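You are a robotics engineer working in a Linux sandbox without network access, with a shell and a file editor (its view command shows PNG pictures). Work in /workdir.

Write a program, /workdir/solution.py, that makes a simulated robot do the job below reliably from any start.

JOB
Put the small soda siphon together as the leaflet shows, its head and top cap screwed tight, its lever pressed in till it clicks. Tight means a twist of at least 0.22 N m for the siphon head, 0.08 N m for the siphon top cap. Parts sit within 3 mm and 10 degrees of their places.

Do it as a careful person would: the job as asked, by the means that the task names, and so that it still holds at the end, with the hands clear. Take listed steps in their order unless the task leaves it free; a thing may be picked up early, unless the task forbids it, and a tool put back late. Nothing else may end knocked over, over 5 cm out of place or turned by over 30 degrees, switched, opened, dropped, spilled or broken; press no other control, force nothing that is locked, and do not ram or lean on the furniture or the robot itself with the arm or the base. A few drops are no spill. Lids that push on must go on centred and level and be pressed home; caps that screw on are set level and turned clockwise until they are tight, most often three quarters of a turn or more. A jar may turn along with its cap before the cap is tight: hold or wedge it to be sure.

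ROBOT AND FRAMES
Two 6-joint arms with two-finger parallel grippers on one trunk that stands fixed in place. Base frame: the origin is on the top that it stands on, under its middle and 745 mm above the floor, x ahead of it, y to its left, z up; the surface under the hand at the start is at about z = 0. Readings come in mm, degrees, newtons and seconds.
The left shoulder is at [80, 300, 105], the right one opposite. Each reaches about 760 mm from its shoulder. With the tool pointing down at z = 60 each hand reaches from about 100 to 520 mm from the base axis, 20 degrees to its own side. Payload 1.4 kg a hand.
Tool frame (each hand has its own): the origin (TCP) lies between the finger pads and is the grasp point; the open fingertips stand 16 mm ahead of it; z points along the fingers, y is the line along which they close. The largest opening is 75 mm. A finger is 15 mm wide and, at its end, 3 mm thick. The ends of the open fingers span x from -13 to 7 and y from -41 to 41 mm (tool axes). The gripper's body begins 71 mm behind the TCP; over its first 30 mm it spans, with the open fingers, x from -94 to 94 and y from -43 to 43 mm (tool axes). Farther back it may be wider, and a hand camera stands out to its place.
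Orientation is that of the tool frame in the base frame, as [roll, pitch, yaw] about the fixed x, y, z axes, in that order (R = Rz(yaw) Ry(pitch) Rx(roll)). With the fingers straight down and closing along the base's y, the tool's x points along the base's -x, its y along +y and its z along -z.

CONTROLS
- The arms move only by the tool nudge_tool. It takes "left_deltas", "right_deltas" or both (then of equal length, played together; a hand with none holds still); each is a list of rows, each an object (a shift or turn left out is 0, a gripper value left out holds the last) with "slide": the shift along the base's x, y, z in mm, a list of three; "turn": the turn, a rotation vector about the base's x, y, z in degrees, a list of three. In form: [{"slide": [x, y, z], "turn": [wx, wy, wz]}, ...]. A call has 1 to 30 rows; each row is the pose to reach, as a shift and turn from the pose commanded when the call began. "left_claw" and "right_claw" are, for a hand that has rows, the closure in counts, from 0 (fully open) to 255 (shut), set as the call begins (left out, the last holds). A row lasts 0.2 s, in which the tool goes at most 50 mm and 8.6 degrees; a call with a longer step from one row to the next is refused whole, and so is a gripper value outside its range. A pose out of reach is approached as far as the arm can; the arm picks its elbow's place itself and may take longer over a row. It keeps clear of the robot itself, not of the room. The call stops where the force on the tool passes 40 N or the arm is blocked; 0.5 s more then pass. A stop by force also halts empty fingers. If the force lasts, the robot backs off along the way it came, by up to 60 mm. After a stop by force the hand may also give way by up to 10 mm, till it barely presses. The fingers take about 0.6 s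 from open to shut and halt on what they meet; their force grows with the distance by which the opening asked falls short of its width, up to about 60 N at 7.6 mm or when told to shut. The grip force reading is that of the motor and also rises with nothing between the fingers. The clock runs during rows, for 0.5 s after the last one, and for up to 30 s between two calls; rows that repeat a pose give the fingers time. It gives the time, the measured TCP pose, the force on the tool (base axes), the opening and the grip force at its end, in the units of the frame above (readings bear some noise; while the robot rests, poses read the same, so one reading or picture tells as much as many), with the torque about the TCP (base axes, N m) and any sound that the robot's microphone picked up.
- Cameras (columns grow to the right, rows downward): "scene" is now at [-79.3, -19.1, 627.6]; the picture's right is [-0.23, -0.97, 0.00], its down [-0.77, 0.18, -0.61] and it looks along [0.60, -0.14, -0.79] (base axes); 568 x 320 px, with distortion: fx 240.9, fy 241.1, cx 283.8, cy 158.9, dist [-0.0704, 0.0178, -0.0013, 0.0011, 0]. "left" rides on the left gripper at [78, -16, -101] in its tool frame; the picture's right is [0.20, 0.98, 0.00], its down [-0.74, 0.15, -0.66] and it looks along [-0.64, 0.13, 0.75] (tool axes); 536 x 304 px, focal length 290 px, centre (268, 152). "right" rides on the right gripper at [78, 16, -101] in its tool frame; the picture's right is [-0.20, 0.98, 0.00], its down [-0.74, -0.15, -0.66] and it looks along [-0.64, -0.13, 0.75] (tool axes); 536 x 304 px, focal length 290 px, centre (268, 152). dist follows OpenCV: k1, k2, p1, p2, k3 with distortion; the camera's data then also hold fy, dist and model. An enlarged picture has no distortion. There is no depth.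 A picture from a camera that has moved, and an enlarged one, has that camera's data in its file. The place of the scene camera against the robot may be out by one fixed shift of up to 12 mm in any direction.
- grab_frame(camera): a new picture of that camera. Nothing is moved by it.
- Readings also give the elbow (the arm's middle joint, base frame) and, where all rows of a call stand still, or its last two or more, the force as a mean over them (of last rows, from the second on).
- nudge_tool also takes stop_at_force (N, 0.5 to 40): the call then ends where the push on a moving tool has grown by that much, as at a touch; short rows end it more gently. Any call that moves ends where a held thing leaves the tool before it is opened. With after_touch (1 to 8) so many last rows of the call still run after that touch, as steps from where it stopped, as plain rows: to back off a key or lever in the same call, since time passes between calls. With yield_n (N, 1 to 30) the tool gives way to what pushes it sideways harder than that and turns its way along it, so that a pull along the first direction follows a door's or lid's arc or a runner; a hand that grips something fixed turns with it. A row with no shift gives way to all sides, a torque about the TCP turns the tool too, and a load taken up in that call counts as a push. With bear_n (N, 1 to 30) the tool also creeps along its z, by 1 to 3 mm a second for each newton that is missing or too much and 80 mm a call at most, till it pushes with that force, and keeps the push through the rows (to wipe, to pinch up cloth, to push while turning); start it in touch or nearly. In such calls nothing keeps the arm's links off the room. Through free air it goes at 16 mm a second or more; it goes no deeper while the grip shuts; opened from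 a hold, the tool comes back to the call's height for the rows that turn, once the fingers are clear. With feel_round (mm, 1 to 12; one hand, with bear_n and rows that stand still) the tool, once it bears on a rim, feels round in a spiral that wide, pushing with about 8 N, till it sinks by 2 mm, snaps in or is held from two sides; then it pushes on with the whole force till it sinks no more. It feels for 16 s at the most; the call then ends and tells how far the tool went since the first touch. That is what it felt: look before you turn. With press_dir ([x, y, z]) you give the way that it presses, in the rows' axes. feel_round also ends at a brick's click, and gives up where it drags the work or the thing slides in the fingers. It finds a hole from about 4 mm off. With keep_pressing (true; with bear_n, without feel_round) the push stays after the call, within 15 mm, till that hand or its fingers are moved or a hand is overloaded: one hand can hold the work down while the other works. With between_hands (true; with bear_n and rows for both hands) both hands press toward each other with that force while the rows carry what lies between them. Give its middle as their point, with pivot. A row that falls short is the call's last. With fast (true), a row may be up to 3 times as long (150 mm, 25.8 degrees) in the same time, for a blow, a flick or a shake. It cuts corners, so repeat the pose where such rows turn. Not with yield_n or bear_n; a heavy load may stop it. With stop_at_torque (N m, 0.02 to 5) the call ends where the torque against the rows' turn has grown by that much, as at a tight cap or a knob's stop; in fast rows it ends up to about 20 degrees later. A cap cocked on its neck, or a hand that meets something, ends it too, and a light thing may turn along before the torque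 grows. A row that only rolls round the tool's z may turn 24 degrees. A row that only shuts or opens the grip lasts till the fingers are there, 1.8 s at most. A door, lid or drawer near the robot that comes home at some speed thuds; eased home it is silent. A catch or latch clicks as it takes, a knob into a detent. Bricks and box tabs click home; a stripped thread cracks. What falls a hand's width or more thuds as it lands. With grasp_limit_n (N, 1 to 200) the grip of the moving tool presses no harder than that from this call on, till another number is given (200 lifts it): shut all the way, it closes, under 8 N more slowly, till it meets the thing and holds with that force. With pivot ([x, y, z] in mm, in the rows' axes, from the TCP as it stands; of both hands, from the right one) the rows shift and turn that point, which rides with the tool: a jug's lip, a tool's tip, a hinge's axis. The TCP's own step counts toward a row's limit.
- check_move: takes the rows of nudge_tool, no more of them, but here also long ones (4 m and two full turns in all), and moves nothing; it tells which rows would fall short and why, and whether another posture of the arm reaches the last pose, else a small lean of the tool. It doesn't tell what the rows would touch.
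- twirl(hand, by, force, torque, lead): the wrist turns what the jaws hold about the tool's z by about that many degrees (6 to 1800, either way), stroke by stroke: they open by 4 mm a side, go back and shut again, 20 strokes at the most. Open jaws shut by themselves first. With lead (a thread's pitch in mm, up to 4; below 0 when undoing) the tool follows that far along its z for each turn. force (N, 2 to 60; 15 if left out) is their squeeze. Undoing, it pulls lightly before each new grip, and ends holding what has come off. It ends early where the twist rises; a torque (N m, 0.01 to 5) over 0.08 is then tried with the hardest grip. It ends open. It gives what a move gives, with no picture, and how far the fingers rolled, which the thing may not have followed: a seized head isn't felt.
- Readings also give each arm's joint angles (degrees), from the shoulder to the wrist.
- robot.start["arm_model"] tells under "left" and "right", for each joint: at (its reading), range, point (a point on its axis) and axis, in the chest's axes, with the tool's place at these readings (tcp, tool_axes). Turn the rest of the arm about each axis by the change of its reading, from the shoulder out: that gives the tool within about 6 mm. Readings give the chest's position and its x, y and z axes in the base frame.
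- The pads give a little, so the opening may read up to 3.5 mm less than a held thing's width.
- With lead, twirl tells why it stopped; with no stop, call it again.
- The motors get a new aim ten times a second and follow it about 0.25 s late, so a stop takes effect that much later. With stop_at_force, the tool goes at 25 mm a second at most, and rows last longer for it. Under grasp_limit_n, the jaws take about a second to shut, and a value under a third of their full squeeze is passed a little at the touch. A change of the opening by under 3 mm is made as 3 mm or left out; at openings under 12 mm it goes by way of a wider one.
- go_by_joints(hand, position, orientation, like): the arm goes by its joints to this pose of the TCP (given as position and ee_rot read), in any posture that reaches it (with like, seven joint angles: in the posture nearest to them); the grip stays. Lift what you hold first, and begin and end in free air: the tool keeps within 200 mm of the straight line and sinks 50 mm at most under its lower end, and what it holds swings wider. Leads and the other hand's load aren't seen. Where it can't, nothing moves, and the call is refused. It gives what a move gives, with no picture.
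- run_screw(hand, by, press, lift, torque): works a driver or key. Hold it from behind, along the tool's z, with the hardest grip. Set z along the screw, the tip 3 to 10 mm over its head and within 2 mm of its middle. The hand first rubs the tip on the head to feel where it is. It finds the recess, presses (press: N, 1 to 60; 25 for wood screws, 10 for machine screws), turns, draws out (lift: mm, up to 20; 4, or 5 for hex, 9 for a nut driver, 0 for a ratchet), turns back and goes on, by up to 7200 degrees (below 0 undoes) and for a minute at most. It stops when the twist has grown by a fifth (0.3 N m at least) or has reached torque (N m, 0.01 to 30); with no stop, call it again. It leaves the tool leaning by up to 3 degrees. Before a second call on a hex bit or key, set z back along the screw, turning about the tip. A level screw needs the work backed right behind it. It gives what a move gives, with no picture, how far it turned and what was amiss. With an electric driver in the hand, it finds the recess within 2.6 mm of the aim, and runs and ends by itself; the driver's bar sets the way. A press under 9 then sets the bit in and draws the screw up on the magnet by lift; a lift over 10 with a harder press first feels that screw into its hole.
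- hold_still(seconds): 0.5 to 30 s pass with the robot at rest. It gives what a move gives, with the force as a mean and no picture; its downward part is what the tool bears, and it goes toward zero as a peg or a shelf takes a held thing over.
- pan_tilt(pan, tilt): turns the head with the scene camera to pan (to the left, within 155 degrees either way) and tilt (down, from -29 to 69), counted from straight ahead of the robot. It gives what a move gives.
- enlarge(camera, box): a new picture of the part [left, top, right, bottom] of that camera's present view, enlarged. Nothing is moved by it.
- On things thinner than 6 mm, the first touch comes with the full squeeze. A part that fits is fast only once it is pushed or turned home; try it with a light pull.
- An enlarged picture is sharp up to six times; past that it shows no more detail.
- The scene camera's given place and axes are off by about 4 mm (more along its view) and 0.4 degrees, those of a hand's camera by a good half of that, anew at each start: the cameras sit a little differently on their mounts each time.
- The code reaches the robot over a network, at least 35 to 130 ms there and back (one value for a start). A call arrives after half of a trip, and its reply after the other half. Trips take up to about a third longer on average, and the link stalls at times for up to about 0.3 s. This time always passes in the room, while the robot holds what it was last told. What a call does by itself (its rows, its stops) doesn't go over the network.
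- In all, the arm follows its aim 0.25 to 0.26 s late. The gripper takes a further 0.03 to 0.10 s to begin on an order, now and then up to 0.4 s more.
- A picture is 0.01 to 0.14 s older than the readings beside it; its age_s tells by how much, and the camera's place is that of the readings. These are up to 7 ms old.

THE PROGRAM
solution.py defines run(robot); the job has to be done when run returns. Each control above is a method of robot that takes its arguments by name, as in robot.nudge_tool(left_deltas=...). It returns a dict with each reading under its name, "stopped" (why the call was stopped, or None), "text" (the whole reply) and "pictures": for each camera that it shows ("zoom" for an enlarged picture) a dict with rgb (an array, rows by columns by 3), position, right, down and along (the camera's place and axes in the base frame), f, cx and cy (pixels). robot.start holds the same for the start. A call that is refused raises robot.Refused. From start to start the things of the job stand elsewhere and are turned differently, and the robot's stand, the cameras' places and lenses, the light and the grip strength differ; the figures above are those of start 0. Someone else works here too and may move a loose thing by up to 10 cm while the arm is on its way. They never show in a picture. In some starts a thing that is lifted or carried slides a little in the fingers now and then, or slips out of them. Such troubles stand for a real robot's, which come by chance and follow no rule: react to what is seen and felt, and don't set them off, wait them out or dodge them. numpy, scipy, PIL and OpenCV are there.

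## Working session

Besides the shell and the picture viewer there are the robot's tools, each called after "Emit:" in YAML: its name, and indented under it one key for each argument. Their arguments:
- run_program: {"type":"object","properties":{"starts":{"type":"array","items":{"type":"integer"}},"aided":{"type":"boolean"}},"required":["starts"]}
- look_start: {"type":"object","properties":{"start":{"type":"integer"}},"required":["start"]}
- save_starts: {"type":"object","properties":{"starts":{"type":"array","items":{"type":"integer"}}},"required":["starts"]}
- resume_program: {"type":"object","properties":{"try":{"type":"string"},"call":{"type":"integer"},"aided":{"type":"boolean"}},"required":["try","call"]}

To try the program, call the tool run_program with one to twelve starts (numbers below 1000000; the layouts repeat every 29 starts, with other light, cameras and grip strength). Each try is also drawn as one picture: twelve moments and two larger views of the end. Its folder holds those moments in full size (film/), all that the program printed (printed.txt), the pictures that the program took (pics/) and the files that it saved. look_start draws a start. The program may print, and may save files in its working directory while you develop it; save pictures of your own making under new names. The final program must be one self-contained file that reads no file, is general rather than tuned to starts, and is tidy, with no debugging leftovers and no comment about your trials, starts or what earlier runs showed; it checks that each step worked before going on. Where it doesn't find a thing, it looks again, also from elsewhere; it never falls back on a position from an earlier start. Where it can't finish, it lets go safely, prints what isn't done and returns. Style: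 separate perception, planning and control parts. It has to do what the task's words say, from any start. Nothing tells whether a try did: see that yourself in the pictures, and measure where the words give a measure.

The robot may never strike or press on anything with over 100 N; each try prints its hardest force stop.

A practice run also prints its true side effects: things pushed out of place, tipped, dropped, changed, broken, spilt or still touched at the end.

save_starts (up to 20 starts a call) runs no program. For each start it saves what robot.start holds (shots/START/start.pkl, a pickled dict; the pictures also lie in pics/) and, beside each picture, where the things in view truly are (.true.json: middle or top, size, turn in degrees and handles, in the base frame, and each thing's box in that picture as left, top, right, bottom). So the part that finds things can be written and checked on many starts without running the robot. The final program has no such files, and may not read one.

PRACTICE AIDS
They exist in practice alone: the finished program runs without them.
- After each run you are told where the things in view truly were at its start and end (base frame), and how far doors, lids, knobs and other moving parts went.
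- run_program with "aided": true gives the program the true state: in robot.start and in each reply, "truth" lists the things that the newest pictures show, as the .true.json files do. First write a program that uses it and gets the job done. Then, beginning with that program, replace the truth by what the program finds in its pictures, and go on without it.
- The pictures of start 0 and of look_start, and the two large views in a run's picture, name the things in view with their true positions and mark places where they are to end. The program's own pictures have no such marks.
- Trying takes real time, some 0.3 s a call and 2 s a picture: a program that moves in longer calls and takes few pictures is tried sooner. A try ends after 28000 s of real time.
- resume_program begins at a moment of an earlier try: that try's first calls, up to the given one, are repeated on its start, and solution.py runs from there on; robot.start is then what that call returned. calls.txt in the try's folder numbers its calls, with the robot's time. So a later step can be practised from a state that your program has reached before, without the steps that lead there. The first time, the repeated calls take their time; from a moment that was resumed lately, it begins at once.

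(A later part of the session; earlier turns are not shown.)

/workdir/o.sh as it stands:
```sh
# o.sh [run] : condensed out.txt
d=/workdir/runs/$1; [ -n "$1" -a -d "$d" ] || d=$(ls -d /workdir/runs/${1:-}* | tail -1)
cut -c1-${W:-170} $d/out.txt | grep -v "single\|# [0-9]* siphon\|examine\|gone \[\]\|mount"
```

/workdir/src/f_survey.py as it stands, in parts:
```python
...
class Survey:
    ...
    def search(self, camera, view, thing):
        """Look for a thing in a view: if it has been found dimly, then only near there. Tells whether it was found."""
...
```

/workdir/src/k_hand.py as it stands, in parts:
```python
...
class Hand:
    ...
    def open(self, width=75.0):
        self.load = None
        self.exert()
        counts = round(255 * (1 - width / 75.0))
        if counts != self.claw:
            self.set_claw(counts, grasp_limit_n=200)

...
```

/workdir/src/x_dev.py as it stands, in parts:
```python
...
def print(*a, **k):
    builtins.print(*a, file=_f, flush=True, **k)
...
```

Emit:
run_program:
  starts: [74,75,76,77,78,79,80,82,83,84,86,87]

```text
start 74: the program ran to its end; ended at 1601 s after 1022 calls; force stops 0; side effects: none; picture: runs/078_start74/film.png
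truly, at the start (base frame, mm): small siphon bottle middle [323.0, 197.0, 93.0], turned -128.0 degrees; neck seal middle [272.0, 43.0, 6.0], turned 24.0 degrees; dip tube middle [498.0, 232.0, 100.0], turned -124.0 degrees; valve plunger middle [134.0, -66.0, 19.0], turned -100.0 degrees; valve spring middle [205.0, -34.0, 8.0], turned -68.0 degrees; siphon head middle [387.0, 112.0, 13.0], turned -23.0 degrees; siphon lever middle [330.0, -3.0, 7.0], turned -93.0 degrees; siphon top cap middle [175.0, 212.0, 14.0], turned -61.0 degrees; tube stand middle [498.0, 231.0, 25.0], turned -124.0 degrees; bicarbonate box middle [202.0, -442.0, 85.0], turned -145.0 degrees; siphon leaflet middle [757.0, 158.0, 133.0], turned -138.0 degrees
truly, at the end (base frame, mm): small siphon bottle middle [387.0, -88.0, 93.0], turned 20.0 degrees; dip tube middle [387.0, -88.0, 113.0], turned 25.0 degrees; siphon head middle [401.0, -75.0, 202.0], turned -138.0 degrees; siphon lever middle [367.0, -106.0, 225.0], turned -138.0 degrees; siphon top cap middle [387.0, -88.0, 238.0], turned -123.0 degrees; bicarbonate box middle [202.0, -442.0, 85.0], turned -145.0 degrees
Trouble: the bottle has left the hand
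Trouble: the cap is not where it was
Trouble: the cap is not tight
The siphon is put together.

start 75: the program ran to its end; ended at 1192 s after 881 calls; force stops 0; side effects: none; picture: runs/078_start75/film.png
truly, at the start (base frame, mm): small siphon bottle middle [227.0, -68.0, 93.0], turned 108.0 degrees; neck seal middle [145.0, 149.0, 6.0], turned 93.0 degrees; dip tube middle [510.0, 276.0, 100.0], turned -117.0 degrees; valve plunger middle [442.0, 171.0, 19.0], turned -73.0 degrees; valve spring middle [417.0, 216.0, 8.0], turned -77.0 degrees; siphon head middle [427.0, 51.0, 13.0], turned -64.0 degrees; siphon lever middle [304.0, -175.0, 7.0], turned 153.0 degrees; siphon top cap middle [69.0, -141.0, 14.0], turned -30.0 degrees; tube stand middle [509.0, 277.0, 25.0], turned -117.0 degrees; bicarbonate box middle [202.0, -442.0, 85.0], turned -145.0 degrees; siphon leaflet middle [772.0, 198.0, 133.0], turned -142.0 degrees
truly, at the end (base frame, mm): small siphon bottle middle [219.0, -68.0, 93.0], turned 107.0 degrees; siphon head middle [202.0, -78.0, 202.0], turned 33.0 degrees; siphon lever middle [241.0, -53.0, 225.0], turned 33.0 degrees; siphon top cap middle [219.0, -68.0, 238.0], turned 18.0 degrees; bicarbonate box middle [202.0, -442.0, 85.0], turned -145.0 degrees
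Trouble: the seal has left the hand
Trouble: the seal is not where it was
Trouble: the lever is not where it was
  STOPPED 651 left hand out of reach, approached as far as the arm can: row 4 (row 4: the arm would meet the r
Trouble: the left hand was stopped: left hand out of reach, approached as far as the arm can: row 4 (row 4: th
The siphon is put together.

start 76: the program ran to its end; ended at 1100 s after 750 calls; force stops 0; side effects: none; picture: runs/078_start76/film.png
truly, at the start (base frame, mm): small siphon bottle middle [465.0, 88.0, 93.0], turned 34.0 degrees; neck seal middle [588.0, 380.0, 6.0], turned -28.0 degrees; dip tube middle [398.0, 283.0, 100.0], turned -166.0 degrees; valve plunger middle [284.0, 205.0, 19.0], turned 76.0 degrees; siphon head middle [483.0, 372.0, 13.0], turned -150.0 degrees; siphon lever middle [335.0, -14.0, 7.0], turned 155.0 degrees; siphon top cap middle [211.0, -63.0, 14.0], turned -5.0 degrees; tube stand middle [398.0, 282.0, 25.0], turned -166.0 degrees; bicarbonate box middle [237.0, -407.0, 85.0], turned -145.0 degrees; siphon leaflet middle [792.0, 239.0, 133.0], turned -136.0 degrees
truly, at the end (base frame, mm): small siphon bottle middle [377.0, 50.0, 93.0], turned 116.0 degrees; neck seal middle [377.0, 50.0, 184.0], turned 43.0 degrees; siphon head middle [393.0, 38.0, 202.0], turned 142.0 degrees; siphon lever middle [357.0, 67.0, 225.0], turned 142.0 degrees; siphon top cap middle [377.0, 50.0, 238.0], turned 27.0 degrees; bicarbonate box middle [237.0, -407.0, 85.0], turned -145.0 degrees
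The siphon is put together.

start 77: the program ran to its end; ended at 1154 s after 791 calls; force stops 0; side effects: none; picture: runs/078_start77/film.png
truly, at the start (base frame, mm): small siphon bottle middle [412.0, 40.0, 93.0], turned -171.0 degrees; neck seal middle [288.0, 285.0, 6.0], turned -92.0 degrees; dip tube middle [433.0, 312.0, 100.0], turned -159.0 degrees; valve plunger middle [47.0, 129.0, 19.0], turned -36.0 degrees; siphon head middle [538.0, 408.0, 13.0], turned -111.0 degrees; siphon lever middle [255.0, 227.0, 7.0], turned -85.0 degrees; siphon top cap middle [325.0, -51.0, 14.0], turned 160.0 degrees; tube stand middle [434.0, 313.0, 25.0], turned -159.0 degrees; bicarbonate box middle [166.0, -407.0, 85.0], turned -145.0 degrees; siphon leaflet middle [719.0, 250.0, 133.0], turned -133.0 degrees
truly, at the end (base frame, mm): small siphon bottle middle [418.0, 44.0, 93.0], turned 17.0 degrees; valve plunger middle [418.0, 45.0, 224.0], turned 69.0 degrees; valve spring middle [419.0, 43.0, 231.0], turned 179.0 degrees; siphon head middle [400.0, 52.0, 202.0], turned -24.0 degrees; siphon lever middle [442.0, 33.0, 225.0], turned -25.0 degrees; siphon top cap middle [418.0, 44.0, 238.0], turned 173.0 degrees
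The siphon is put together.

start 78: the program ran to its end; ended at 1440 s after 915 calls; force stops 0; side effects: none; picture: runs/078_start78/film.png
truly, at the start (base frame, mm): small siphon bottle middle [273.0, 159.0, 93.0], turned -41.0 degrees; neck seal middle [410.0, -53.0, 6.0], turned 22.0 degrees; dip tube middle [403.0, 307.0, 100.0], turned -102.0 degrees; valve plunger middle [270.0, -241.0, 19.0], turned 26.0 degrees; valve spring middle [464.0, 130.0, 8.0], turned 53.0 degrees; siphon head middle [404.0, 56.0, 13.0], turned 100.0 degrees; siphon lever middle [431.0, -164.0, 7.0], turned -79.0 degrees; siphon top cap middle [482.0, -80.0, 14.0], turned 104.0 degrees; tube stand middle [403.0, 306.0, 25.0], turned -102.0 degrees; siphon leaflet middle [572.0, 466.0, 133.0], turned -89.0 degrees; bicarbonate box middle [655.0, -470.0, 85.0], turned -100.0 degrees
truly, at the end (base frame, mm): small siphon bottle middle [263.0, -5.0, 93.0], turned 114.0 degrees; siphon head middle [273.0, 12.0, 202.0], turned -123.0 degrees; siphon lever middle [248.0, -27.0, 225.0], turned -124.0 degrees; siphon top cap middle [263.0, -5.0, 238.0], turned 118.0 degrees
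Trouble: the cap is not tight
The siphon is put together.

start 79: the program ran to its end; ended at 1053 s after 698 calls; force stops 0; side effects: none; picture: runs/078_start79/film.png
truly, at the start (base frame, mm): small siphon bottle middle [324.0, 60.0, 93.0], turned -26.0 degrees; neck seal middle [468.0, 97.0, 6.0], turned -73.0 degrees; dip tube middle [360.0, 367.0, 100.0], turned -112.0 degrees; valve plunger middle [333.0, 138.0, 19.0], turned -95.0 degrees; valve spring middle [191.0, 124.0, 8.0], turned 66.0 degrees; siphon head middle [186.0, 458.0, 13.0], turned -55.0 degrees; siphon lever middle [353.0, -161.0, 7.0], turned 124.0 degrees; siphon top cap middle [358.0, 208.0, 14.0], turned 174.0 degrees; tube stand middle [360.0, 367.0, 25.0], turned -112.0 degrees; siphon leaflet middle [595.0, 441.0, 133.0], turned -99.0 degrees; bicarbonate box middle [655.0, -370.0, 85.0], turned -100.0 degrees
truly, at the end (base frame, mm): small siphon bottle middle [324.0, 58.0, 93.0], turned -28.0 degrees; siphon head middle [341.0, 50.0, 202.0], turned 154.0 degrees; siphon lever middle [300.0, 71.0, 225.0], turned 151.0 degrees; siphon top cap middle [324.0, 58.0, 238.0], turned 148.0 degrees
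The siphon is put together.

start 80: the program ran to its end; ended at 1003 s after 704 calls; force stops 0; side effects: none; picture: runs/078_start80/film.png
truly, at the start (base frame, mm): small siphon bottle middle [258.0, 44.0, 93.0], turned 41.0 degrees; neck seal middle [586.0, 244.0, 6.0], turned -163.0 degrees; dip tube middle [422.0, 163.0, 100.0], turned -140.0 degrees; valve plunger middle [335.0, 111.0, 19.0], turned -24.0 degrees; siphon head middle [328.0, 276.0, 13.0], turned 138.0 degrees; siphon lever middle [114.0, 9.0, 7.0], turned 72.0 degrees; siphon top cap middle [208.0, 164.0, 14.0], turned 69.0 degrees; tube stand middle [422.0, 163.0, 25.0], turned -140.0 degrees; bicarbonate box middle [166.0, -477.0, 85.0], turned -145.0 degrees; siphon leaflet middle [811.0, 195.0, 133.0], turned -134.0 degrees
truly, at the end (base frame, mm): small siphon bottle middle [255.0, 41.0, 93.0], turned 136.0 degrees; neck seal middle [255.0, 41.0, 184.0], turned -89.0 degrees; dip tube middle [255.0, 42.0, 113.0], turned -68.0 degrees; siphon head middle [269.0, 28.0, 202.0], turned 138.0 degrees; siphon lever middle [235.0, 59.0, 225.0], turned 137.0 degrees; siphon top cap middle [255.0, 41.0, 238.0], turned 102.0 degrees
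The siphon is put together.

start 82: the program ran to its end; ended at 1067 s after 723 calls; force stops 0; side effects: none; picture: runs/078_start82/film.png
truly, at the start (base frame, mm): small siphon bottle middle [344.0, -41.0, 93.0], turned -79.0 degrees; neck seal middle [243.0, 87.0, 6.0], turned 143.0 degrees; dip tube middle [455.0, -111.0, 100.0], turned -173.0 degrees; valve plunger middle [384.0, -121.0, 19.0], turned -107.0 degrees; valve spring middle [359.0, 125.0, 8.0], turned 156.0 degrees; siphon head middle [422.0, 65.0, 13.0], turned 79.0 degrees; siphon lever middle [277.0, 32.0, 7.0], turned -167.0 degrees; siphon top cap middle [148.0, -111.0, 14.0], turned 95.0 degrees; tube stand middle [455.0, -111.0, 25.0], turned -173.0 degrees; siphon leaflet middle [743.0, -301.0, 133.0], turned -180.0 degrees
truly, at the end (base frame, mm): small siphon bottle middle [337.0, -48.0, 93.0], turned 111.0 degrees; siphon head middle [345.0, -30.0, 202.0], turned -115.0 degrees; siphon lever middle [326.0, -72.0, 225.0], turned -114.0 degrees; siphon top cap middle [337.0, -48.0, 238.0], turned 135.0 degrees
The siphon is put together.

start 83: the program ran to its end; ended at 1068 s after 736 calls; force stops 0; side effects: none; picture: runs/078_start83/film.png
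truly, at the start (base frame, mm): small siphon bottle middle [409.0, 18.0, 93.0], turned -104.0 degrees; neck seal middle [350.0, -102.0, 6.0], turned -158.0 degrees; dip tube middle [301.0, 168.0, 100.0], turned -77.0 degrees; valve plunger middle [173.0, -74.0, 19.0], turned -165.0 degrees; valve spring middle [413.0, -191.0, 8.0], turned -129.0 degrees; siphon head middle [376.0, 323.0, 13.0], turned 71.0 degrees; siphon lever middle [236.0, -154.0, 7.0], turned 15.0 degrees; siphon top cap middle [553.0, -313.0, 14.0], turned 151.0 degrees; tube stand middle [301.0, 168.0, 25.0], turned -77.0 degrees; siphon leaflet middle [616.0, 265.0, 133.0], turned -91.0 degrees; bicarbonate box middle [655.0, -570.0, 85.0], turned -100.0 degrees
truly, at the end (base frame, mm): small siphon bottle middle [322.0, 18.0, 93.0], turned -95.0 degrees; siphon head middle [309.0, 4.0, 202.0], turned 46.0 degrees; siphon lever middle [341.0, 37.0, 225.0], turned 45.0 degrees; siphon top cap middle [322.0, 18.0, 238.0], turned -148.0 degrees
The siphon is put together.

start 84: the program ran to its end; ended at 1187 s after 843 calls; force stops 0; side effects: none; picture: runs/078_start84/film.png
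truly, at the start (base frame, mm): small siphon bottle middle [240.0, -13.0, 93.0], turned 113.0 degrees; neck seal middle [396.0, -48.0, 6.0], turned 126.0 degrees; dip tube middle [336.0, 180.0, 100.0], turned -152.0 degrees; valve plunger middle [237.0, 97.0, 19.0], turned -83.0 degrees; siphon head middle [185.0, 249.0, 13.0], turned -126.0 degrees; siphon lever middle [227.0, -125.0, 7.0], turned 129.0 degrees; siphon top cap middle [142.0, -104.0, 14.0], turned 135.0 degrees; tube stand middle [336.0, 180.0, 25.0], turned -152.0 degrees; bicarbonate box middle [131.0, -513.0, 85.0], turned -145.0 degrees; siphon leaflet middle [700.0, 153.0, 133.0], turned -135.0 degrees
truly, at the end (base frame, mm): small siphon bottle middle [236.0, -14.0, 93.0], turned 4.0 degrees; neck seal middle [237.0, -14.0, 184.0], turned -150.0 degrees; valve plunger middle [237.0, -14.0, 224.0], turned -177.0 degrees; valve spring middle [236.0, -15.0, 231.0], turned -119.0 degrees; siphon head middle [226.0, -30.0, 202.0], turned 56.0 degrees; siphon lever middle [252.0, 7.0, 225.0], turned 54.0 degrees; siphon top cap middle [236.0, -14.0, 238.0], turned 101.0 degrees
Trouble: the seal is not where it was
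Trouble: the right hand cannot reach its goal
Trouble: the seal cannot be fitted as it is held
The siphon is put together.

start 86: the program ran to its end; ended at 1122 s after 731 calls; force stops 0; side effects: none; picture: runs/078_start86/film.png
truly, at the start (base frame, mm): small siphon bottle middle [300.0, -47.0, 93.0], turned 64.0 degrees; neck seal middle [246.0, 70.0, 6.0], turned -71.0 degrees; dip tube middle [392.0, 293.0, 100.0], turned -107.0 degrees; valve plunger middle [64.0, -139.0, 19.0], turned 133.0 degrees; valve spring middle [107.0, 52.0, 8.0], turned -12.0 degrees; siphon head middle [345.0, 99.0, 13.0], turned -55.0 degrees; siphon lever middle [198.0, 31.0, 7.0], turned 143.0 degrees; siphon top cap middle [307.0, -183.0, 14.0], turned 71.0 degrees; tube stand middle [392.0, 293.0, 25.0], turned -107.0 degrees; bicarbonate box middle [131.0, -513.0, 85.0], turned -145.0 degrees; siphon leaflet middle [716.0, 141.0, 133.0], turned -142.0 degrees
truly, at the end (base frame, mm): small siphon bottle middle [283.0, -51.0, 93.0], turned 143.0 degrees; siphon head middle [294.0, -68.0, 202.0], turned 122.0 degrees; siphon lever middle [269.0, -29.0, 225.0], turned 122.0 degrees; siphon top cap middle [283.0, -51.0, 238.0], turned 100.0 degrees
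The siphon is put together.

start 87: the program ran to its end; ended at 657 s after 489 calls; force stops 0; side effects: ss spring is still touched; picture: runs/078_start87/film.png
truly, at the start (base frame, mm): small siphon bottle middle [331.0, 57.0, 93.0], turned 171.0 degrees; neck seal middle [259.0, 216.0, 6.0], turned -167.0 degrees; dip tube middle [496.0, -14.0, 100.0], turned -170.0 degrees; valve plunger middle [358.0, -58.0, 19.0], turned -108.0 degrees; valve spring middle [438.0, -229.0, 8.0], turned 137.0 degrees; siphon head middle [396.0, -142.0, 13.0], turned -134.0 degrees; siphon lever middle [205.0, -148.0, 7.0], turned -41.0 degrees; siphon top cap middle [224.0, -15.0, 14.0], turned 165.0 degrees; tube stand middle [496.0, -14.0, 25.0], turned -170.0 degrees; siphon leaflet middle [755.0, -280.0, 133.0], turned -178.0 degrees
truly, at the end (base frame, mm): small siphon bottle middle [328.0, 54.0, 93.0], turned 4.0 degrees; valve plunger middle [328.0, 54.0, 224.0], turned 85.0 degrees; valve spring middle [327.0, 52.0, 265.0], turned 162.0 degrees; siphon head middle [313.0, 65.0, 202.0], turned -35.0 degrees; siphon lever middle [350.0, 39.0, 225.0], turned -35.0 degrees; siphon top cap middle [224.0, -15.0, 14.0], turned 165.0 degrees; tube stand middle [495.0, -14.0, 25.0], turned -170.0 degrees
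e "solution.py", line 2697, in post_watcher
    for lookout in self.mover.planner.posts(self.hand, self.part, self.tool(self.part.release), blind)[:3]:
                   ~~~~~~~~~~~~~~~~~~~~~~~~^^^^^^^^^^^^^^^^^^^^^^^^^^^^^^^^^^^^^^^^^^^^^^^^^^^^^^^^^^^
  File "solution.py", line 1893, in posts
    joints = np.array([hand.model.joints_for(shifted(tool, EZ * z)) for z in np.linspace(0, part.gates[0] - part.release + 14, 4)])
ValueError: setting an array element with a sequence. The requested array has an inhomogeneous shape after 1 dimensions. The detected shape was (4,) + inhomogeneous part.

Traceback (most recent call last):
```

```bash
cd /workdir && W=190 sh o.sh 078_start87 | tail -42 | head -24; echo ......; W=230 sh o.sh 078_start78 | sed -n '/STEP 10/,$p' | grep -v "^  #" | head -70
```

```text
seated lever (array([ 0.01,  0.04, -0.18]), array([-0.85,  0.5 ]))
===== STEP 8 put the spring in place: call 470 clock 632.4 real 555 cpu 57
  # 120 sight spring 0.59 n313 [ 434.69 -231.22   -1.14] axis [0.29 1.46]
approach spring right 38 merit 45 lean 36 [ 10.51   5.75 127.31   8.62  -2.    -4.45]
  # 121 sight spring 0.56 n354 [ 437.07 -231.61   -1.09] axis [-0.53  2.19]
  # 122 sight spring 0.51 n369 [ 436.6  -231.16   -1.41] axis [0.42 2.65]
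at grasp t644.5 right p [ 432.23 -232.98   21.47] lag [-2.24 -1.44  0.71] E [ 1.16  0.41 -1.5   0.01] F [-2.9  0.   0.3] M [ 0.    0.   -0.03] w 33.6 0.1 None {}
lifted t649.2 right p [ 431.59 -233.21   43.75] lag [-1.87 -0.54 -3.27] E [-0.59 -0.17  1.23  0.01] F [-2.4  0.4 -1.9] M [-0.01 -0.03  0.04] w 11.6 10.5 None {}
  # 123 inspect spring 0.59 n381 [ 432.31 -233.73   21.64] axis [0.61 1.73]
   in hand change [-0.89 -0.52  0.49] [ 3.11 -0.1  -3.05]
  # 124 inspect spring 0.67 n364 [325.69  53.11 258.25] axis [-2.42 -1.85]
   in hand change [ 0.42 -2.83 -0.45] [ 1.    0.02 -0.53]
  # 125 sight bottle 0.83 n155 [326.24  55.76   0.12] axis [ 0.23 -0.06]
Traceback (most recent call last):
  File "solution.py", line 3292, in run
    try: (resume(robot, *RESUME).run if RESUME else lambda: _run(robot))()
         ~~~~~~~~~~~~~~~~~~~~~~~~~~~~~~~~~~~~~~~~~~~~~~~~~~~~~~~~~~~~~~~^^
  File "solution.py", line 3292, in <lambda>
    try: (resume(robot, *RESUME).run if RESUME else lambda: _run(robot))()
                                                            ~~~~^^^^^^^
  File "solution.py", line 3208, in run
    Job(robot).run()
    ~~~~~~~~~~~~~~^^
  File "solution.py", line 2936, in run
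......
===== STEP 10 screw the cap tight: call 586 clock 861.1 real 771 cpu 88
holding t879.4 right p [248.95  -9.18 114.67] lag [ 0.65 -0.28 -0.2 ] E [-0.84 -0.17  0.11 -0.03] F [-3.8 -0.6  5.9] M [-0.1   0.09 -0.11] w 65.9 33.0 None {}
stroke cap h 229.2 turn 89 [0.08 0.08 0.12 0.03 0.09 0.13 0.01 0.13 0.07 0.02 0.18 0.02] w 32.8 [259.34  -4.03]
stroke cap h 228.8 turn 90 [0.07 0.13 0.06 0.02 0.08 0.06 0.08 0.09 0.05 0.   0.12 0.04] w 32.4 [259.44  -4.03]
stroke cap h 228.4 turn 90 [0.08 0.13 0.02 0.08 0.06 0.11 0.01 0.06 0.07 0.06 0.09 0.05] w 32.4 [259.53  -3.92]
stroke cap h 228.0 turn 90 [ 0.06  0.09  0.04  0.04  0.05  0.06 -0.02  0.12  0.09  0.09  0.16  0.03] w 32.4 [259.53  -3.82]
stroke cap h 227.7 turn 90 [ 0.06  0.14  0.06 -0.03 -0.01  0.03 -0.06 -0.    0.05  0.06  0.01  0.07] w 32.4 [259.64  -3.83]
stroke cap h 227.3 turn 90 [ 0.05  0.08  0.06 -0.    0.04  0.06  0.01  0.06  0.04  0.08 -0.06  0.1 ] w 32.4 [259.64  -3.83]
stroke cap h 226.9 turn 90 [ 0.08  0.04  0.16  0.04  0.04  0.12  0.01 -0.01  0.03  0.05 -0.03  0.08] w 32.4 [259.74  -3.73]
stroke cap h 226.5 turn 90 [ 0.07  0.14  0.05  0.01 -0.05 -0.06 -0.02 -0.06  0.01  0.12 -0.05 -0.03] w 32.4 [259.73  -3.72]
stroke cap h 226.2 turn 90 [ 0.06  0.11 -0.04  0.1   0.07  0.07  0.12  0.03  0.02  0.11 -0.05  0.01] w 32.4 [259.73  -3.62]
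stroke cap h 225.8 turn 90 [ 0.06  0.09  0.06  0.04  0.08  0.1   0.14 -0.01  0.06  0.13  0.1  -0.05] w 32.4 [259.74  -3.63]
stroke cap h 225.4 turn 90 [ 0.03  0.07 -0.06  0.07  0.05  0.09  0.    0.07  0.05  0.02  0.14 -0.  ] w 32.4 [259.74  -3.65]
stroke cap h 225.1 turn 90 [ 0.08  0.16  0.07  0.02  0.02  0.06 -0.04  0.03  0.09  0.19  0.05  0.04] w 32.4 [259.73  -3.53]
stroke cap h 224.7 turn 89 [0.1  0.11 0.07 0.11 0.1  0.12 0.17 0.01 0.12 0.14 0.13 0.08] w 32.8 [259.94  -3.45]
stroke cap h 224.3 turn 90 [ 0.1   0.12  0.12  0.07  0.09  0.19  0.09 -0.02  0.12  0.12  0.17  0.07] w 32.8 [259.94  -3.55]
stroke cap h 224.0 turn 89 [ 0.11  0.21  0.14 -0.02  0.15  0.12  0.25  0.09  0.13  0.11  0.19  0.1 ] w 32.8 [259.94  -3.45]
stroke cap h 224.0 turn 89 [0.09 0.12 0.07 0.08 0.13 0.15 0.1  0.15 0.18 0.22 0.18 0.13] w 32.8 [260.05  -3.45]
stroke cap h 224.0 turn 90 [0.13 0.14 0.24 0.01 0.18 0.19 0.16 0.18 0.16 0.17 0.21 0.11] w 32.8 [260.05  -3.45]
stroke cap h 224.0 turn 89 [ 0.1   0.12  0.13  0.05  0.07  0.12  0.14 -0.05  0.12  0.19  0.13  0.05] w 32.8 [260.15  -3.55]
stroke cap h 224.0 turn 89 [0.12 0.21 0.1  0.06 0.13 0.14 0.14 0.12 0.18 0.21 0.2  0.13] w 32.8 [260.16  -3.56]
stroke cap h 224.0 turn 90 [ 0.11  0.17  0.18 -0.01  0.07  0.11  0.06  0.05  0.14  0.16  0.1   0.15] w 32.8 [260.16  -3.56]
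stroke cap h 224.0 turn 89 [ 0.14  0.22  0.08  0.12  0.11  0.12  0.22 -0.01  0.16  0.12  0.21  0.16] w 32.8 [260.37  -3.78]
stroke cap h 224.0 turn 90 [0.09 0.11 0.15 0.02 0.18 0.19 0.2  0.16 0.16 0.16 0.16 0.15] w 32.8 [260.27  -3.98]
stroke cap h 224.0 turn 90 [ 0.05  0.12  0.08 -0.06  0.11  0.16  0.09  0.09  0.13  0.23  0.12  0.05] w 32.8 [260.16  -3.77]
stroke cap h 224.0 turn 60 [0.1  0.1  0.15 0.06 0.19 0.27 0.13 0.18] w 32.8 [260.15  -3.65]
screwed [260.5   -3.87 224.51] 18.046823697552387
Trouble: the cap is not tight
holding t1322.8 right p [258.97 -15.85 114.83] lag [-0.65  0.5  -0.  ] E [ 0.04 -0.63  0.13 -0.01] F [-2.3 -1.3  1.1] M [ 0.02 -0.01 -0.09] w 65.5 33.4 None {}
stroke cap h 224.5 turn 89 [0.14 0.19 0.12 0.12 0.18 0.2  0.18 0.16 0.16 0.19 0.13 0.15] w 32.8 [259.88  -4.26]
stroke cap h 224.1 turn 60 [0.18 0.22 0.13 0.18 0.21 0.26 0.19 0.18] w 32.8 [260.51  -4.16]
stroke cap h 224.0 turn 60 [0.16 0.23 0.11 0.14 0.21 0.2  0.25 0.17] w 32.8 [260.72  -4.06]
stroke cap h 224.0 turn 90 [0.15 0.18 0.16 0.12 0.18 0.16 0.19 0.19 0.09 0.1  0.12 0.04] w 32.8 [261.03  -3.96]
stroke cap h 224.0 turn 59 [0.17 0.19 0.19 0.14 0.24 0.25 0.28 0.18] w 32.8 [261.13  -3.95]
stroke cap h 224.0 turn 30 [0.19 0.17 0.2  0.21] w 32.8 [261.35  -3.66]
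stroke cap h 224.0 turn 60 [0.12 0.19 0.1  0.07 0.21 0.29 0.16 0.18] w 32.8 [261.15  -3.55]
screwed [261.51  -3.7  224.4 ] 14.051443296661276
===== STEP 11 take the hands clear: call 913 clock 1432.8 real 1337 cpu 96
The siphon is put together.
```

```bash
cd /workdir && W=230 sh o.sh 078_start74 | sed -n '/STEP 10/,$p' | grep -v "^  #" | head -60
```

```text
===== STEP 10 screw the cap tight: call 686 clock 1004.1 real 922 cpu 128
holding t1015.0 left p [389.27 -81.01 115.15] lag [0.44 0.55 0.3 ] E [-0.14 -0.37  0.07  0.04] F [-0.5 -0.7 -0.4] M [-0.18  0.12 -0.02] w 65.7 36.7 None {}
stroke cap h 229.3 turn 90 [ 0.03  0.02  0.04  0.02  0.05  0.04  0.08  0.04 -0.01 -0.03  0.04 -0.03] w 32.8 [386.42 -88.92]
stroke cap h 228.9 turn 90 [-0.02 -0.11  0.04  0.02  0.1   0.17  0.09  0.03  0.03  0.04  0.02  0.02] w 32.8 [386.31 -88.91]
stroke cap h 228.5 turn 90 [ 0.02  0.05  0.04 -0.02  0.04  0.08  0.02  0.01 -0.02 -0.04 -0.01 -0.02] w 32.3 [386.1 -88.9]
stroke cap h 228.2 turn 90 [ 0.05  0.04  0.04  0.07  0.05  0.15  0.05 -0.06  0.09  0.18  0.07  0.02] w 32.3 [386.   -88.88]
stroke cap h 227.8 turn 90 [ 0.02  0.06  0.02 -0.02  0.06  0.12  0.07 -0.    0.04  0.13  0.04 -0.04] w 32.3 [386.1  -88.97]
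stroke cap h 227.4 turn 90 [ 0.06  0.1   0.04  0.05  0.07  0.08  0.06  0.06 -0.02  0.04 -0.07 -0.04] w 32.3 [386.   -88.97]
stroke cap h 227.0 turn 90 [ 0.06  0.12 -0.02  0.08  0.04 -0.03  0.08  0.06  0.05  0.08  0.11 -0.03] w 32.3 [386.   -88.96]
stroke cap h 226.7 turn 90 [-0.03 -0.01 -0.03 -0.06  0.09  0.08  0.14  0.04 -0.04  0.01 -0.06 -0.07] w 32.3 [386.   -88.97]
stroke cap h 226.3 turn 90 [ 0.03  0.03  0.06 -0.    0.    0.04  0.04 -0.07  0.05  0.09  0.07 -0.02] w 32.3 [385.59 -88.97]
stroke cap h 225.9 turn 90 [ 0.07  0.11  0.04  0.05  0.07  0.08  0.1   0.03 -0.03 -0.1   0.   -0.  ] w 32.3 [385.69 -89.06]
stroke cap h 225.5 turn 90 [ 0.04  0.04  0.07  0.02  0.04  0.15  0.01 -0.04 -0.    0.11 -0.06 -0.06] w 32.3 [385.79 -89.04]
stroke cap h 225.2 turn 89 [ 0.03  0.04  0.02  0.02 -0.   -0.1   0.05  0.04  0.15  0.17  0.2   0.09] w 32.3 [385.69 -89.05]
stroke cap h 224.8 turn 60 [0.12 0.13 0.19 0.03 0.2  0.26 0.19 0.16] w 33.0 [385.47 -89.02]
stroke cap h 224.5 turn 89 [0.14 0.2  0.1  0.13 0.16 0.16 0.2  0.11 0.11 0.12 0.09 0.11] w 33.0 [385.16 -89.  ]
stroke cap h 224.2 turn 89 [0.14 0.12 0.19 0.12 0.17 0.14 0.23 0.13 0.13 0.19 0.06 0.15] w 33.0 [385.06 -89.19]
stroke cap h 224.0 turn 89 [0.16 0.15 0.19 0.13 0.13 0.18 0.1  0.1  0.22 0.26 0.29 0.12] w 33.0 [385.08 -89.2 ]
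stroke cap h 224.0 turn 89 [0.16 0.15 0.22 0.12 0.09 0.05 0.11 0.11 0.18 0.14 0.27 0.12] w 33.0 [384.66 -89.29]
stroke cap h 224.0 turn 89 [0.18 0.21 0.21 0.13 0.15 0.21 0.18 0.06 0.16 0.15 0.23 0.11] w 33.0 [384.87 -89.2 ]
stroke cap h 224.0 turn 89 [0.18 0.22 0.18 0.15 0.17 0.2  0.19 0.13 0.14 0.1  0.2  0.11] w 33.0 [384.55 -89.16]
stroke cap h 224.0 turn 90 [0.13 0.17 0.16 0.07 0.12 0.2  0.1  0.05 0.06 0.   0.04 0.13] w 33.0 [384.55 -88.86]
stroke cap h 224.0 turn 89 [0.14 0.16 0.16 0.1  0.14 0.18 0.16 0.09 0.19 0.23 0.2  0.15] w 33.0 [384.44 -88.83]
stroke cap h 224.0 turn 89 [0.16 0.21 0.16 0.12 0.15 0.13 0.19 0.12 0.15 0.15 0.2  0.1 ] w 33.0 [384.45 -88.84]
stroke cap h 224.0 turn 89 [0.13 0.21 0.14 0.05 0.15 0.26 0.14 0.06 0.17 0.16 0.19 0.17] w 33.0 [384.34 -88.82]
stroke cap h 224.0 turn 90 [0.18 0.16 0.24 0.13 0.13 0.14 0.16 0.1  0.16 0.21 0.11 0.15] w 33.0 [384.24 -88.83]
screwed [383.91 -89.   224.55] -78.5587347019967
Trouble: the cap is not tight
holding t1455.8 left p [387.16 -80.74 115.56] lag [0.17 0.26 0.1 ] E [ 0.33 -0.25 -0.32 -0.08] F [ 0.3 -0.4  0.4] M [-0.13  0.08  0.01] w 65.7 36.9 None {}
stroke cap h 224.6 turn 89 [0.16 0.16 0.17 0.15 0.14 0.15 0.17 0.11 0.21 0.28 0.25 0.09] w 33.0 [385.03 -88.44]
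stroke cap h 224.2 turn 89 [0.11 0.12 0.09 0.12 0.17 0.16 0.23 0.13 0.13 0.1  0.12 0.16] w 33.0 [384.2  -88.31]
stroke cap h 224.0 turn 89 [0.18 0.18 0.21 0.16 0.16 0.19 0.17 0.12 0.2  0.22 0.23 0.15] w 33.0 [383.98 -88.05]
stroke cap h 224.0 turn 89 [0.13 0.19 0.13 0.07 0.17 0.22 0.18 0.12 0.24 0.22 0.29 0.2 ] w 33.0 [384.31 -88.09]
stroke cap h 224.0 turn 89 [0.15 0.1  0.23 0.13 0.17 0.16 0.23 0.13 0.15 0.2  0.13 0.12] w 33.0 [383.69 -87.97]
stroke cap h 224.0 turn 89 [0.15 0.14 0.2  0.12 0.15 0.24 0.13 0.09 0.2  0.23 0.24 0.13] w 33.0 [383.91 -87.99]
stroke cap h 224.0 turn 30 [0.19 0.14 0.26 0.17] w 33.0 [383.49 -87.96]
stroke cap h 224.0 turn 60 [0.14 0.13 0.16 0.12 0.2  0.18 0.24 0.18] w 33.0 [383.38 -87.95]
screwed [383.36 -87.91 224.54] -72.81576354474375
===== STEP 11 take the hands clear: call 1020 clock 1593.6 real 1567 cpu 134
The siphon is put together.
```

```bash
cd /workdir && cat > tw.py <<'E'
import glob,re,numpy as np,sys
np.set_printoptions(precision=2,suppress=True,linewidth=220)
part=sys.argv[1]
for f in sorted(glob.glob('runs/07[01268]*/out.txt')):
    L=[l for l in open(f) if l.startswith('stroke '+part) and '[]' not in l]
    rows=[]
    for l in L:
        m=re.match(r'stroke \w+ h ([\d.]+) turn (-?\d+) \[([^\]]*)\]',l)
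        if not m: continue
        v=np.array(m.group(3).split(),float).reshape(-1,4)
        rows.append((float(m.group(1)),v[:,0].mean(),v[:,0].max(),len(v)))
    if rows: print(f.split('/')[1][:12].ljust(12),' '.join(f'{int(round(100*r[1])):2d}'+('*' if r[2]>(0.19 if part=='cap' else 0.25) else ' ') for r in rows[:30]))
E
python3 tw.py cap; python3 tw.py head
```

```text
070_start114  9  10   9   9   8   6   9   9  10  11   9   8  27* 24* 19 
070_start30   6   8   6  11   9   9   7   7   7   7   4  12  30* 28* 29*
070_start34  10  11   9  10   9   9   9   8   8   8   8  10  37* 41* 40*
070_start35   7   4   6   7   6   6   8   9   8   8   6   8  10  15* 29* 28*
070_start36   5   5   7   6   6   5   8   3   3   6   5   6  22* 26* 32* 37*
070_start37   0   4  -1   4   3   5   3   3   4   3   6   3   3  15* 16* 23*
070_start47   9   7   8   6   5   7   8   7   1   5   6   4  16* 25* 32*
070_start54  10   9   7   5   9   7   0   7   7   5   6   2  28* 23* 29*
070_start57   8   5   4   6   5   6   7   7   7   8   6  19* 34* 37*
070_start70  11   7  10   8   3  10   9   5   9   7   8  10  15* 32* 31*
071_start29   8   6   7   4   6   7   8   5   6   7   5  11  21* 20* 17  23* 24* 24*
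071_start31  10  10  11   9  11   8  13   8  10  11  10   8  12  18* 23* 23*
071_start32   8  10  12   6   7   8   7   9   8  10   6  18* 30* 27*
071_start33   6   7   7   8   8   9   9   8   7   7   8   5  21* 34* 39*
071_start39   6   6   4   4   6   3   8  10   5   5   2  16  16* 21* 16  26* 21* 24*
071_start40   1   3   0   0   2   2   1   2   2   0   1   2  13* 28* 32*
071_start42  11   9   6   9  12   9  10  11  12  11  13  15* 17  18  18* 20*
071_start44   8   3   6   5  10   5   6   3   7  10   6   5  37* 29* 25*
071_start45   5   6   4   2   7   9   5   5   5   7   8   7   6  20* 19  28*
071_start46   9   9   5   8  10   9   8   9   9   9   9  12   7  22* 37* 32*
076_start38   5   9   8   6   8   7   4   2   5   5   8  -1  18* 40* 33*
076_start41   9   6   6   6   5   7   4   2   4   5   6   3  16* 20* 20*
076_start43   5   8   4   8   3   2   6   5   6   6   6   5  38* 41* 39*
076_start48   6   9   6   8   8   6   6   8   9   6   9   9  20* 23* 29*
076_start49   4   4   4   6   6   3   5   5   4   5   5   7  20* 18* 18*
076_start50   7   8   5   7   7   8   9   7   9   6   7  11  34* 30* 32*
076_start51   7  11   6   8   5  10   7   8   8   8   8   8  12  28* 30* 29*
076_start53   5  10   7   7   3   6   7   7   6   7   7  15* 28* 30*
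076_start55  10  10  12  12   9   8   8   8  10   8   9   7  14* 20* 22*
076_start58   3   2   2   4   6   2   3   7   6   5   3  11* 29* 28*
076_start59   5   9   4   3   6   6  10   8   9   5   7  13* 29* 34*
076_start60   7   9   7   8   5   8   8   6   8   8   9   9   9  24* 24* 26*
078_start74   2   4   1   6   4   4   5   1   3   4   3   6  16* 14  15  17* 14  16  16  10  16  15  15  16  17* 14  18* 18* 16  17*
078_start75   7   7   8   5   6   5   9   5   9   7   6   8   6  16* 27* 32*
078_start76   4   5   2   2   0   5   3   3   6   3   2  11* 25* 23*
078_start77   4   4   4   5   3   4   6   6   5   4   5   4   4  14  28* 25* 27*
078_start78   8   7   7   7   3   4   5   1   5   7   4   6  11  10  13  13  16  10  14  11  14  14  10  15  16  20* 18* 14  20* 19 
078_start79   8   8   9   8   7   6   7   8   8  10   8  14* 28* 38*
078_start80   7   6   8   9   7   8   4   8   7   7   7  13* 28* 19 
078_start82   9  12  12  11   8  12  11  12  10  11  12  18* 33* 27*
078_start83   5   3   2   1  -1   4   2   1   0   0   0   2  18* 24* 25*
078_start84   5   4   6   6   6   6   6   6   5   9   6   6  15* 28* 27*
078_start86   7   5   7   3   4   7   5   9   5   7   8  17* 34* 33*
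070_start114 11   8  10  10  12   6  10   7  13   7  31* 37* 45*
070_start30   7   8   7   9   8   7   9   6   7   7  15  43* 47* 43*
070_start34   4   9   9   4   8   7   8   8  16*  2  19* 64* 64*
070_start35   9   5   6   4   9   8   5   7   6   6   3   3  26* 41* 43*
070_start36   6   9  11   9   6  11   6   7   6   7  24* 48* 45*
070_start37   6   6   7   7   4   4   8   5   5   8   7   5  57* 59* 66*
070_start47   8   9  11   9  11  10  10  11  24* 11  10   8  40* 27* 39*
070_start54   8   6   5  10  11   9   9  24*  9   8  12  21* 41* 44*
070_start57   8  11  25  12  12  18* 22* 12  11  22* 34* 11   4  28* 35* 25 
070_start70   6   6  10   9   8   8   6   5  10  11  35* 13  30* 29* 29*
071_start29   5  12   9   8  10  10   8   9  10   9   6  36* 66* 74*
071_start31   9   8   6  11   8  12  11  13  10  11  12   9  50* 51* 57*
071_start32  10  10   9  13   9  13  12   9   9  11  15* 49* 35*
071_start33   6  11   9  12   9   8   6   8  10  19* 66*  9  10  45* 44* 39*
071_start39   7   8  10   7  11   5  11   7  12  12  22* 39* 49*
071_start40   8   6   2   3   4   5   6   8   4   5   4  24* 47* 54*
071_start42   9   5  12   9  12  12   8  11  11   6  22* 68* 75*
071_start43   6   7   9   4   6   9   8   5  12  17* 46* 13  59* 65* 60*
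071_start44  12  11   8  11  10  11   7   8   6  13  11  26* 31* 44*
071_start45   7   9   9   9  13   8  10  11   8  11  13   8  38* 45* 49*
071_start46   6  14  12  13   9   9  11  15  12   9  11  14  46* 51* 41*
076_start38  10   6   5   7   6   9   9   8   7  13  52* 13   6  30* 33* 41*
076_start41  11   5   8   8   7   9   7   6   9   6   8  24* 43* 30*
076_start43   5   5  11  10   8   9   9   9   9  10  21* 43* 51*
076_start48   7   4   5   5   9   8   4  10   5   8   9  28* 56* 57*
076_start49   7   3   7   9  11   5  12  10  10   7  21* 56* 56*
076_start50  10  12  11   8  10  10  13  10  14  11  20* 45* 46*
076_start51   9   8   7   8  11   5   6   7   7   8   2  26* 46* 49*
076_start53   8  12   7  10   9  31*  8   9   7  12  11  21* 56* 54*
076_start55   9  10   9   8  13   9   8  10  14  10  10  11  43* 51* 55*
076_start58   8   9  10   8   6   4  20*  8   8  18* 12  11  47* 62* 63*
076_start59   9   8   9   7  11  13   7   5   9   5  24* 37* 38*
076_start60   4   8   8   7   6   6   9   5   6   8   5   6  40* 37* 39*
078_start74   3   8   7   5   3   4   6   6   5   4  17* 52* 53*
078_start75   5   7  10   6   8   7   8   9   8   4  25   7  10  56* 51* 51*
078_start76   7   6  11   7  10   5   7   4   5  11  10  40* 43* 48*
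078_start77   5   6   5   6   8   4   6   7   5   9   9  22* 44* 44*
078_start78   8   7   5   5   6   6   7   7  10   9   6  33* 32* 34*
078_start79   4   7   3   5   9   7   4   4   4   5  15* 41* 45*
078_start80   8   8   9  10   9  11   6  11   6  11  13  18* 57* 35*
078_start82  10  11  11  10   9  29* 11  11  13  13  13  23* 61* 66*
078_start83   7   8  11   6   9   9   8   6   9   9  20* 50* 40*
078_start84   8   9   9   7  10   8   7   9   8   5   9  25* 52* 48*
078_start86  11   7  12   8   9   9   9  10  18*  8   9  30* 36* 29*
078_start87   7  12  10  10   8   9   6   9   6   8   6  25* 30* 30*
```

```bash
cd /workdir && cat > tw2.py <<'E'
import glob,re,numpy as np,sys
np.set_printoptions(precision=2,suppress=True,linewidth=220,floatmode='fixed')
for f in sorted(glob.glob('runs/07[01268]*/out.txt')):
  s=f.split('/')[1][:12].ljust(12)
  for part,thr in (('head',.25),('cap',.19)):
    L=[l for l in open(f) if l.startswith('stroke '+part) and '[]' not in l]
    rows=[]
    for l in L:
        m=re.match(r'stroke \w+ h ([\d.]+) turn (-?\d+) \[([^\]]*)\] w ([\d.]+)',l)
        if m: rows.append(np.array(m.group(3).split(),float).reshape(-1,4))
    if len(rows)>8: s+=f' | {part} loose {np.vstack(rows[:7]).mean(0)[1:]} last {np.vstack(rows[-2:]).mean(0)[1:]}'
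  g=[re.search(r' w [\d.]+ ([\d.]+)',l).group(1) for l in open(f) if l.startswith('holding')]
  print(s,g[:1])
E
python3 tw2.py
```

```text
070_start114 | head loose [0.09 0.13 0.05] last [0.33 0.57 0.32] | cap loose [0.09 0.12 0.04] last [0.18 0.24 0.20] ['39.6']
070_start30  | head loose [0.11 0.09 0.03] last [0.47 0.60 0.27] | cap loose [0.07 0.15 0.03] last [0.29 0.40 0.18] ['38.5']
070_start34  | head loose [0.08 0.07 0.06] last [0.66 0.75 0.51] | cap loose [0.07 0.20 0.01] last [0.43 0.46 0.33] ['33.0']
070_start35  | head loose [0.07 0.09 0.04] last [0.44 0.52 0.29] | cap loose [0.09 0.10 0.00] last [0.30 0.35 0.21] ['34.9']
070_start36  | head loose [0.10 0.11 0.04] last [0.42 0.57 0.41] | cap loose [ 0.08  0.10 -0.00] last [0.32 0.45 0.26] ['33.6']
070_start37  | head loose [0.08 0.04 0.06] last [0.61 0.77 0.49] | cap loose [0.05 0.03 0.00] last [0.25 0.22 0.15] ['32.3']
070_start47  | head loose [0.10 0.15 0.04] last [0.30 0.43 0.26] | cap loose [0.09 0.11 0.02] last [0.30 0.38 0.17] ['32.8']
070_start54  | head loose [0.08 0.12 0.05] last [0.43 0.55 0.30] | cap loose [0.06 0.09 0.05] last [0.31 0.27 0.17] ['32.6']
070_start57  | head loose [0.15 0.19 0.09] last [0.37 0.29 0.24] | cap loose [0.08 0.04 0.06] last [0.33 0.38 0.34] ['37.7']
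070_start70  | head loose [0.10 0.11 0.02] last [0.24 0.43 0.20] | cap loose [0.07 0.16 0.01] last [0.33 0.35 0.27] ['34.7']
071_start29  | head loose [0.09 0.12 0.05] last [0.67 0.89 0.55] | cap loose [0.09 0.10 0.00] last [0.24 0.28 0.20] ['36.2']
071_start31  | head loose [0.09 0.16 0.03] last [0.57 0.62 0.42] | cap loose [0.09 0.19 0.03] last [0.29 0.31 0.10] ['40.3']
071_start32  | head loose [0.10 0.16 0.06] last [0.40 0.46 0.39] | cap loose [0.07 0.13 0.04] last [0.33 0.28 0.25] ['33.7']
071_start33  | head loose [0.09 0.13 0.04] last [0.47 0.45 0.32] | cap loose [0.08 0.14 0.01] last [0.39 0.41 0.32] ['39.9']
071_start38  []
071_start39  | head loose [0.09 0.13 0.03] last [0.41 0.56 0.34] | cap loose [0.08 0.06 0.03] last [0.26 0.29 0.14] ['32.9']
071_start40  | head loose [0.08 0.02 0.05] last [0.49 0.55 0.46] | cap loose [ 0.06 -0.03  0.01] last [0.35 0.29 0.25] ['33.8']
071_start42  | head loose [0.11 0.16 0.02] last [0.69 0.86 0.60] | cap loose [0.09 0.18 0.01] last [0.18 0.28 0.09] ['36.1']
071_start43  | head loose [0.10 0.05 0.06] last [0.60 0.78 0.49] ['36.9']
071_start44  | head loose [0.09 0.16 0.05] last [0.35 0.45 0.26] | cap loose [0.05 0.12 0.02] last [0.33 0.30 0.18] ['32.6']
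071_start45  | head loose [0.10 0.15 0.03] last [0.47 0.55 0.39] | cap loose [0.07 0.09 0.01] last [0.27 0.24 0.20] ['37.3']
071_start46  | head loose [0.10 0.18 0.04] last [0.42 0.60 0.37] | cap loose [0.08 0.13 0.04] last [0.34 0.44 0.24] ['39.8']
072_start43  []
076_start38  | head loose [0.10 0.09 0.04] last [0.36 0.42 0.31] | cap loose [0.08 0.10 0.01] last [0.40 0.45 0.25] ['32.8']
076_start41  | head loose [0.09 0.12 0.03] last [0.38 0.38 0.35] | cap loose [0.10 0.07 0.02] last [0.22 0.20 0.17] ['34.2']
076_start43  | head loose [0.09 0.12 0.03] last [0.44 0.57 0.39] | cap loose [ 0.07  0.09 -0.01] last [0.43 0.48 0.29] ['37.7']
076_start48  | head loose [0.10 0.05 0.04] last [0.55 0.73 0.40] | cap loose [0.08 0.11 0.01] last [0.28 0.30 0.21] ['39.9']
076_start49  | head loose [0.09 0.12 0.02] last [0.53 0.72 0.43] | cap loose [0.05 0.08 0.01] last [0.19 0.23 0.14] ['32.5']
076_start50  | head loose [0.11 0.18 0.04] last [0.43 0.71 0.22] | cap loose [ 0.08  0.15 -0.01] last [0.30 0.43 0.20] ['40.3']
076_start51  | head loose [0.09 0.10 0.03] last [0.49 0.57 0.36] | cap loose [0.07 0.11 0.04] last [0.39 0.30 0.20] ['34.9']
076_start53  | head loose [0.11 0.15 0.07] last [0.54 0.66 0.46] | cap loose [0.06 0.10 0.03] last [0.28 0.37 0.22] ['34.8']
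076_start55  | head loose [0.09 0.15 0.04] last [0.53 0.72 0.34] | cap loose [0.09 0.16 0.05] last [0.21 0.25 0.17] ['36.6']
076_start58  | head loose [0.10 0.11 0.05] last [0.57 0.81 0.50] | cap loose [0.07 0.01 0.01] last [0.29 0.27 0.31] ['35.9']
076_start59  | head loose [0.09 0.14 0.04] last [0.32 0.57 0.23] | cap loose [0.07 0.09 0.02] last [0.40 0.33 0.21] ['38.6']
076_start60  | head loose [0.08 0.06 0.06] last [0.41 0.46 0.27] | cap loose [0.10 0.08 0.04] last [0.18 0.33 0.25] ['40.1']
078_start74  | head loose [0.08 0.04 0.03] last [0.52 0.64 0.43] | cap loose [0.06 0.04 0.01] last [0.15 0.22 0.16] ['39.0']
078_start75  | head loose [0.08 0.10 0.04] last [0.48 0.63 0.41] | cap loose [0.08 0.11 0.02] last [0.33 0.30 0.25] ['39.8']
078_start76  | head loose [0.09 0.10 0.04] last [0.44 0.59 0.33] | cap loose [0.04 0.03 0.02] last [0.29 0.28 0.16] ['32.3']
078_start77  | head loose [0.09 0.06 0.02] last [0.38 0.64 0.30] | cap loose [0.07 0.04 0.02] last [0.29 0.26 0.23] ['38.4']
078_start78  | head loose [0.06 0.06 0.06] last [0.31 0.41 0.27] | cap loose [0.08 0.05 0.05] last [0.22 0.15 0.15] ['33.1']
078_start79  | head loose [0.09 0.04 0.03] last [0.47 0.56 0.27] | cap loose [0.07 0.13 0.02] last [0.35 0.46 0.20] ['39.8']
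078_start80  | head loose [0.11 0.13 0.03] last [0.42 0.58 0.38] | cap loose [0.06 0.14 0.01] last [0.17 0.30 0.24] ['34.4']
078_start82  | head loose [0.11 0.17 0.08] last [0.58 0.77 0.55] | cap loose [0.09 0.21 0.04] last [0.33 0.35 0.22] ['36.8']
078_start83  | head loose [0.10 0.07 0.08] last [0.40 0.60 0.35] | cap loose [ 0.06  0.02 -0.01] last [0.29 0.35 0.10] ['32.4']
078_start84  | head loose [0.10 0.14 0.02] last [0.50 0.55 0.44] | cap loose [0.09 0.05 0.03] last [0.27 0.29 0.27] ['37.6']
078_start86  | head loose [0.12 0.13 0.03] last [0.37 0.30 0.30] | cap loose [0.06 0.06 0.04] last [0.40 0.41 0.22] ['36.7']
078_start87  | head loose [0.09 0.13 0.04] last [0.29 0.36 0.26] ['35.1']
```

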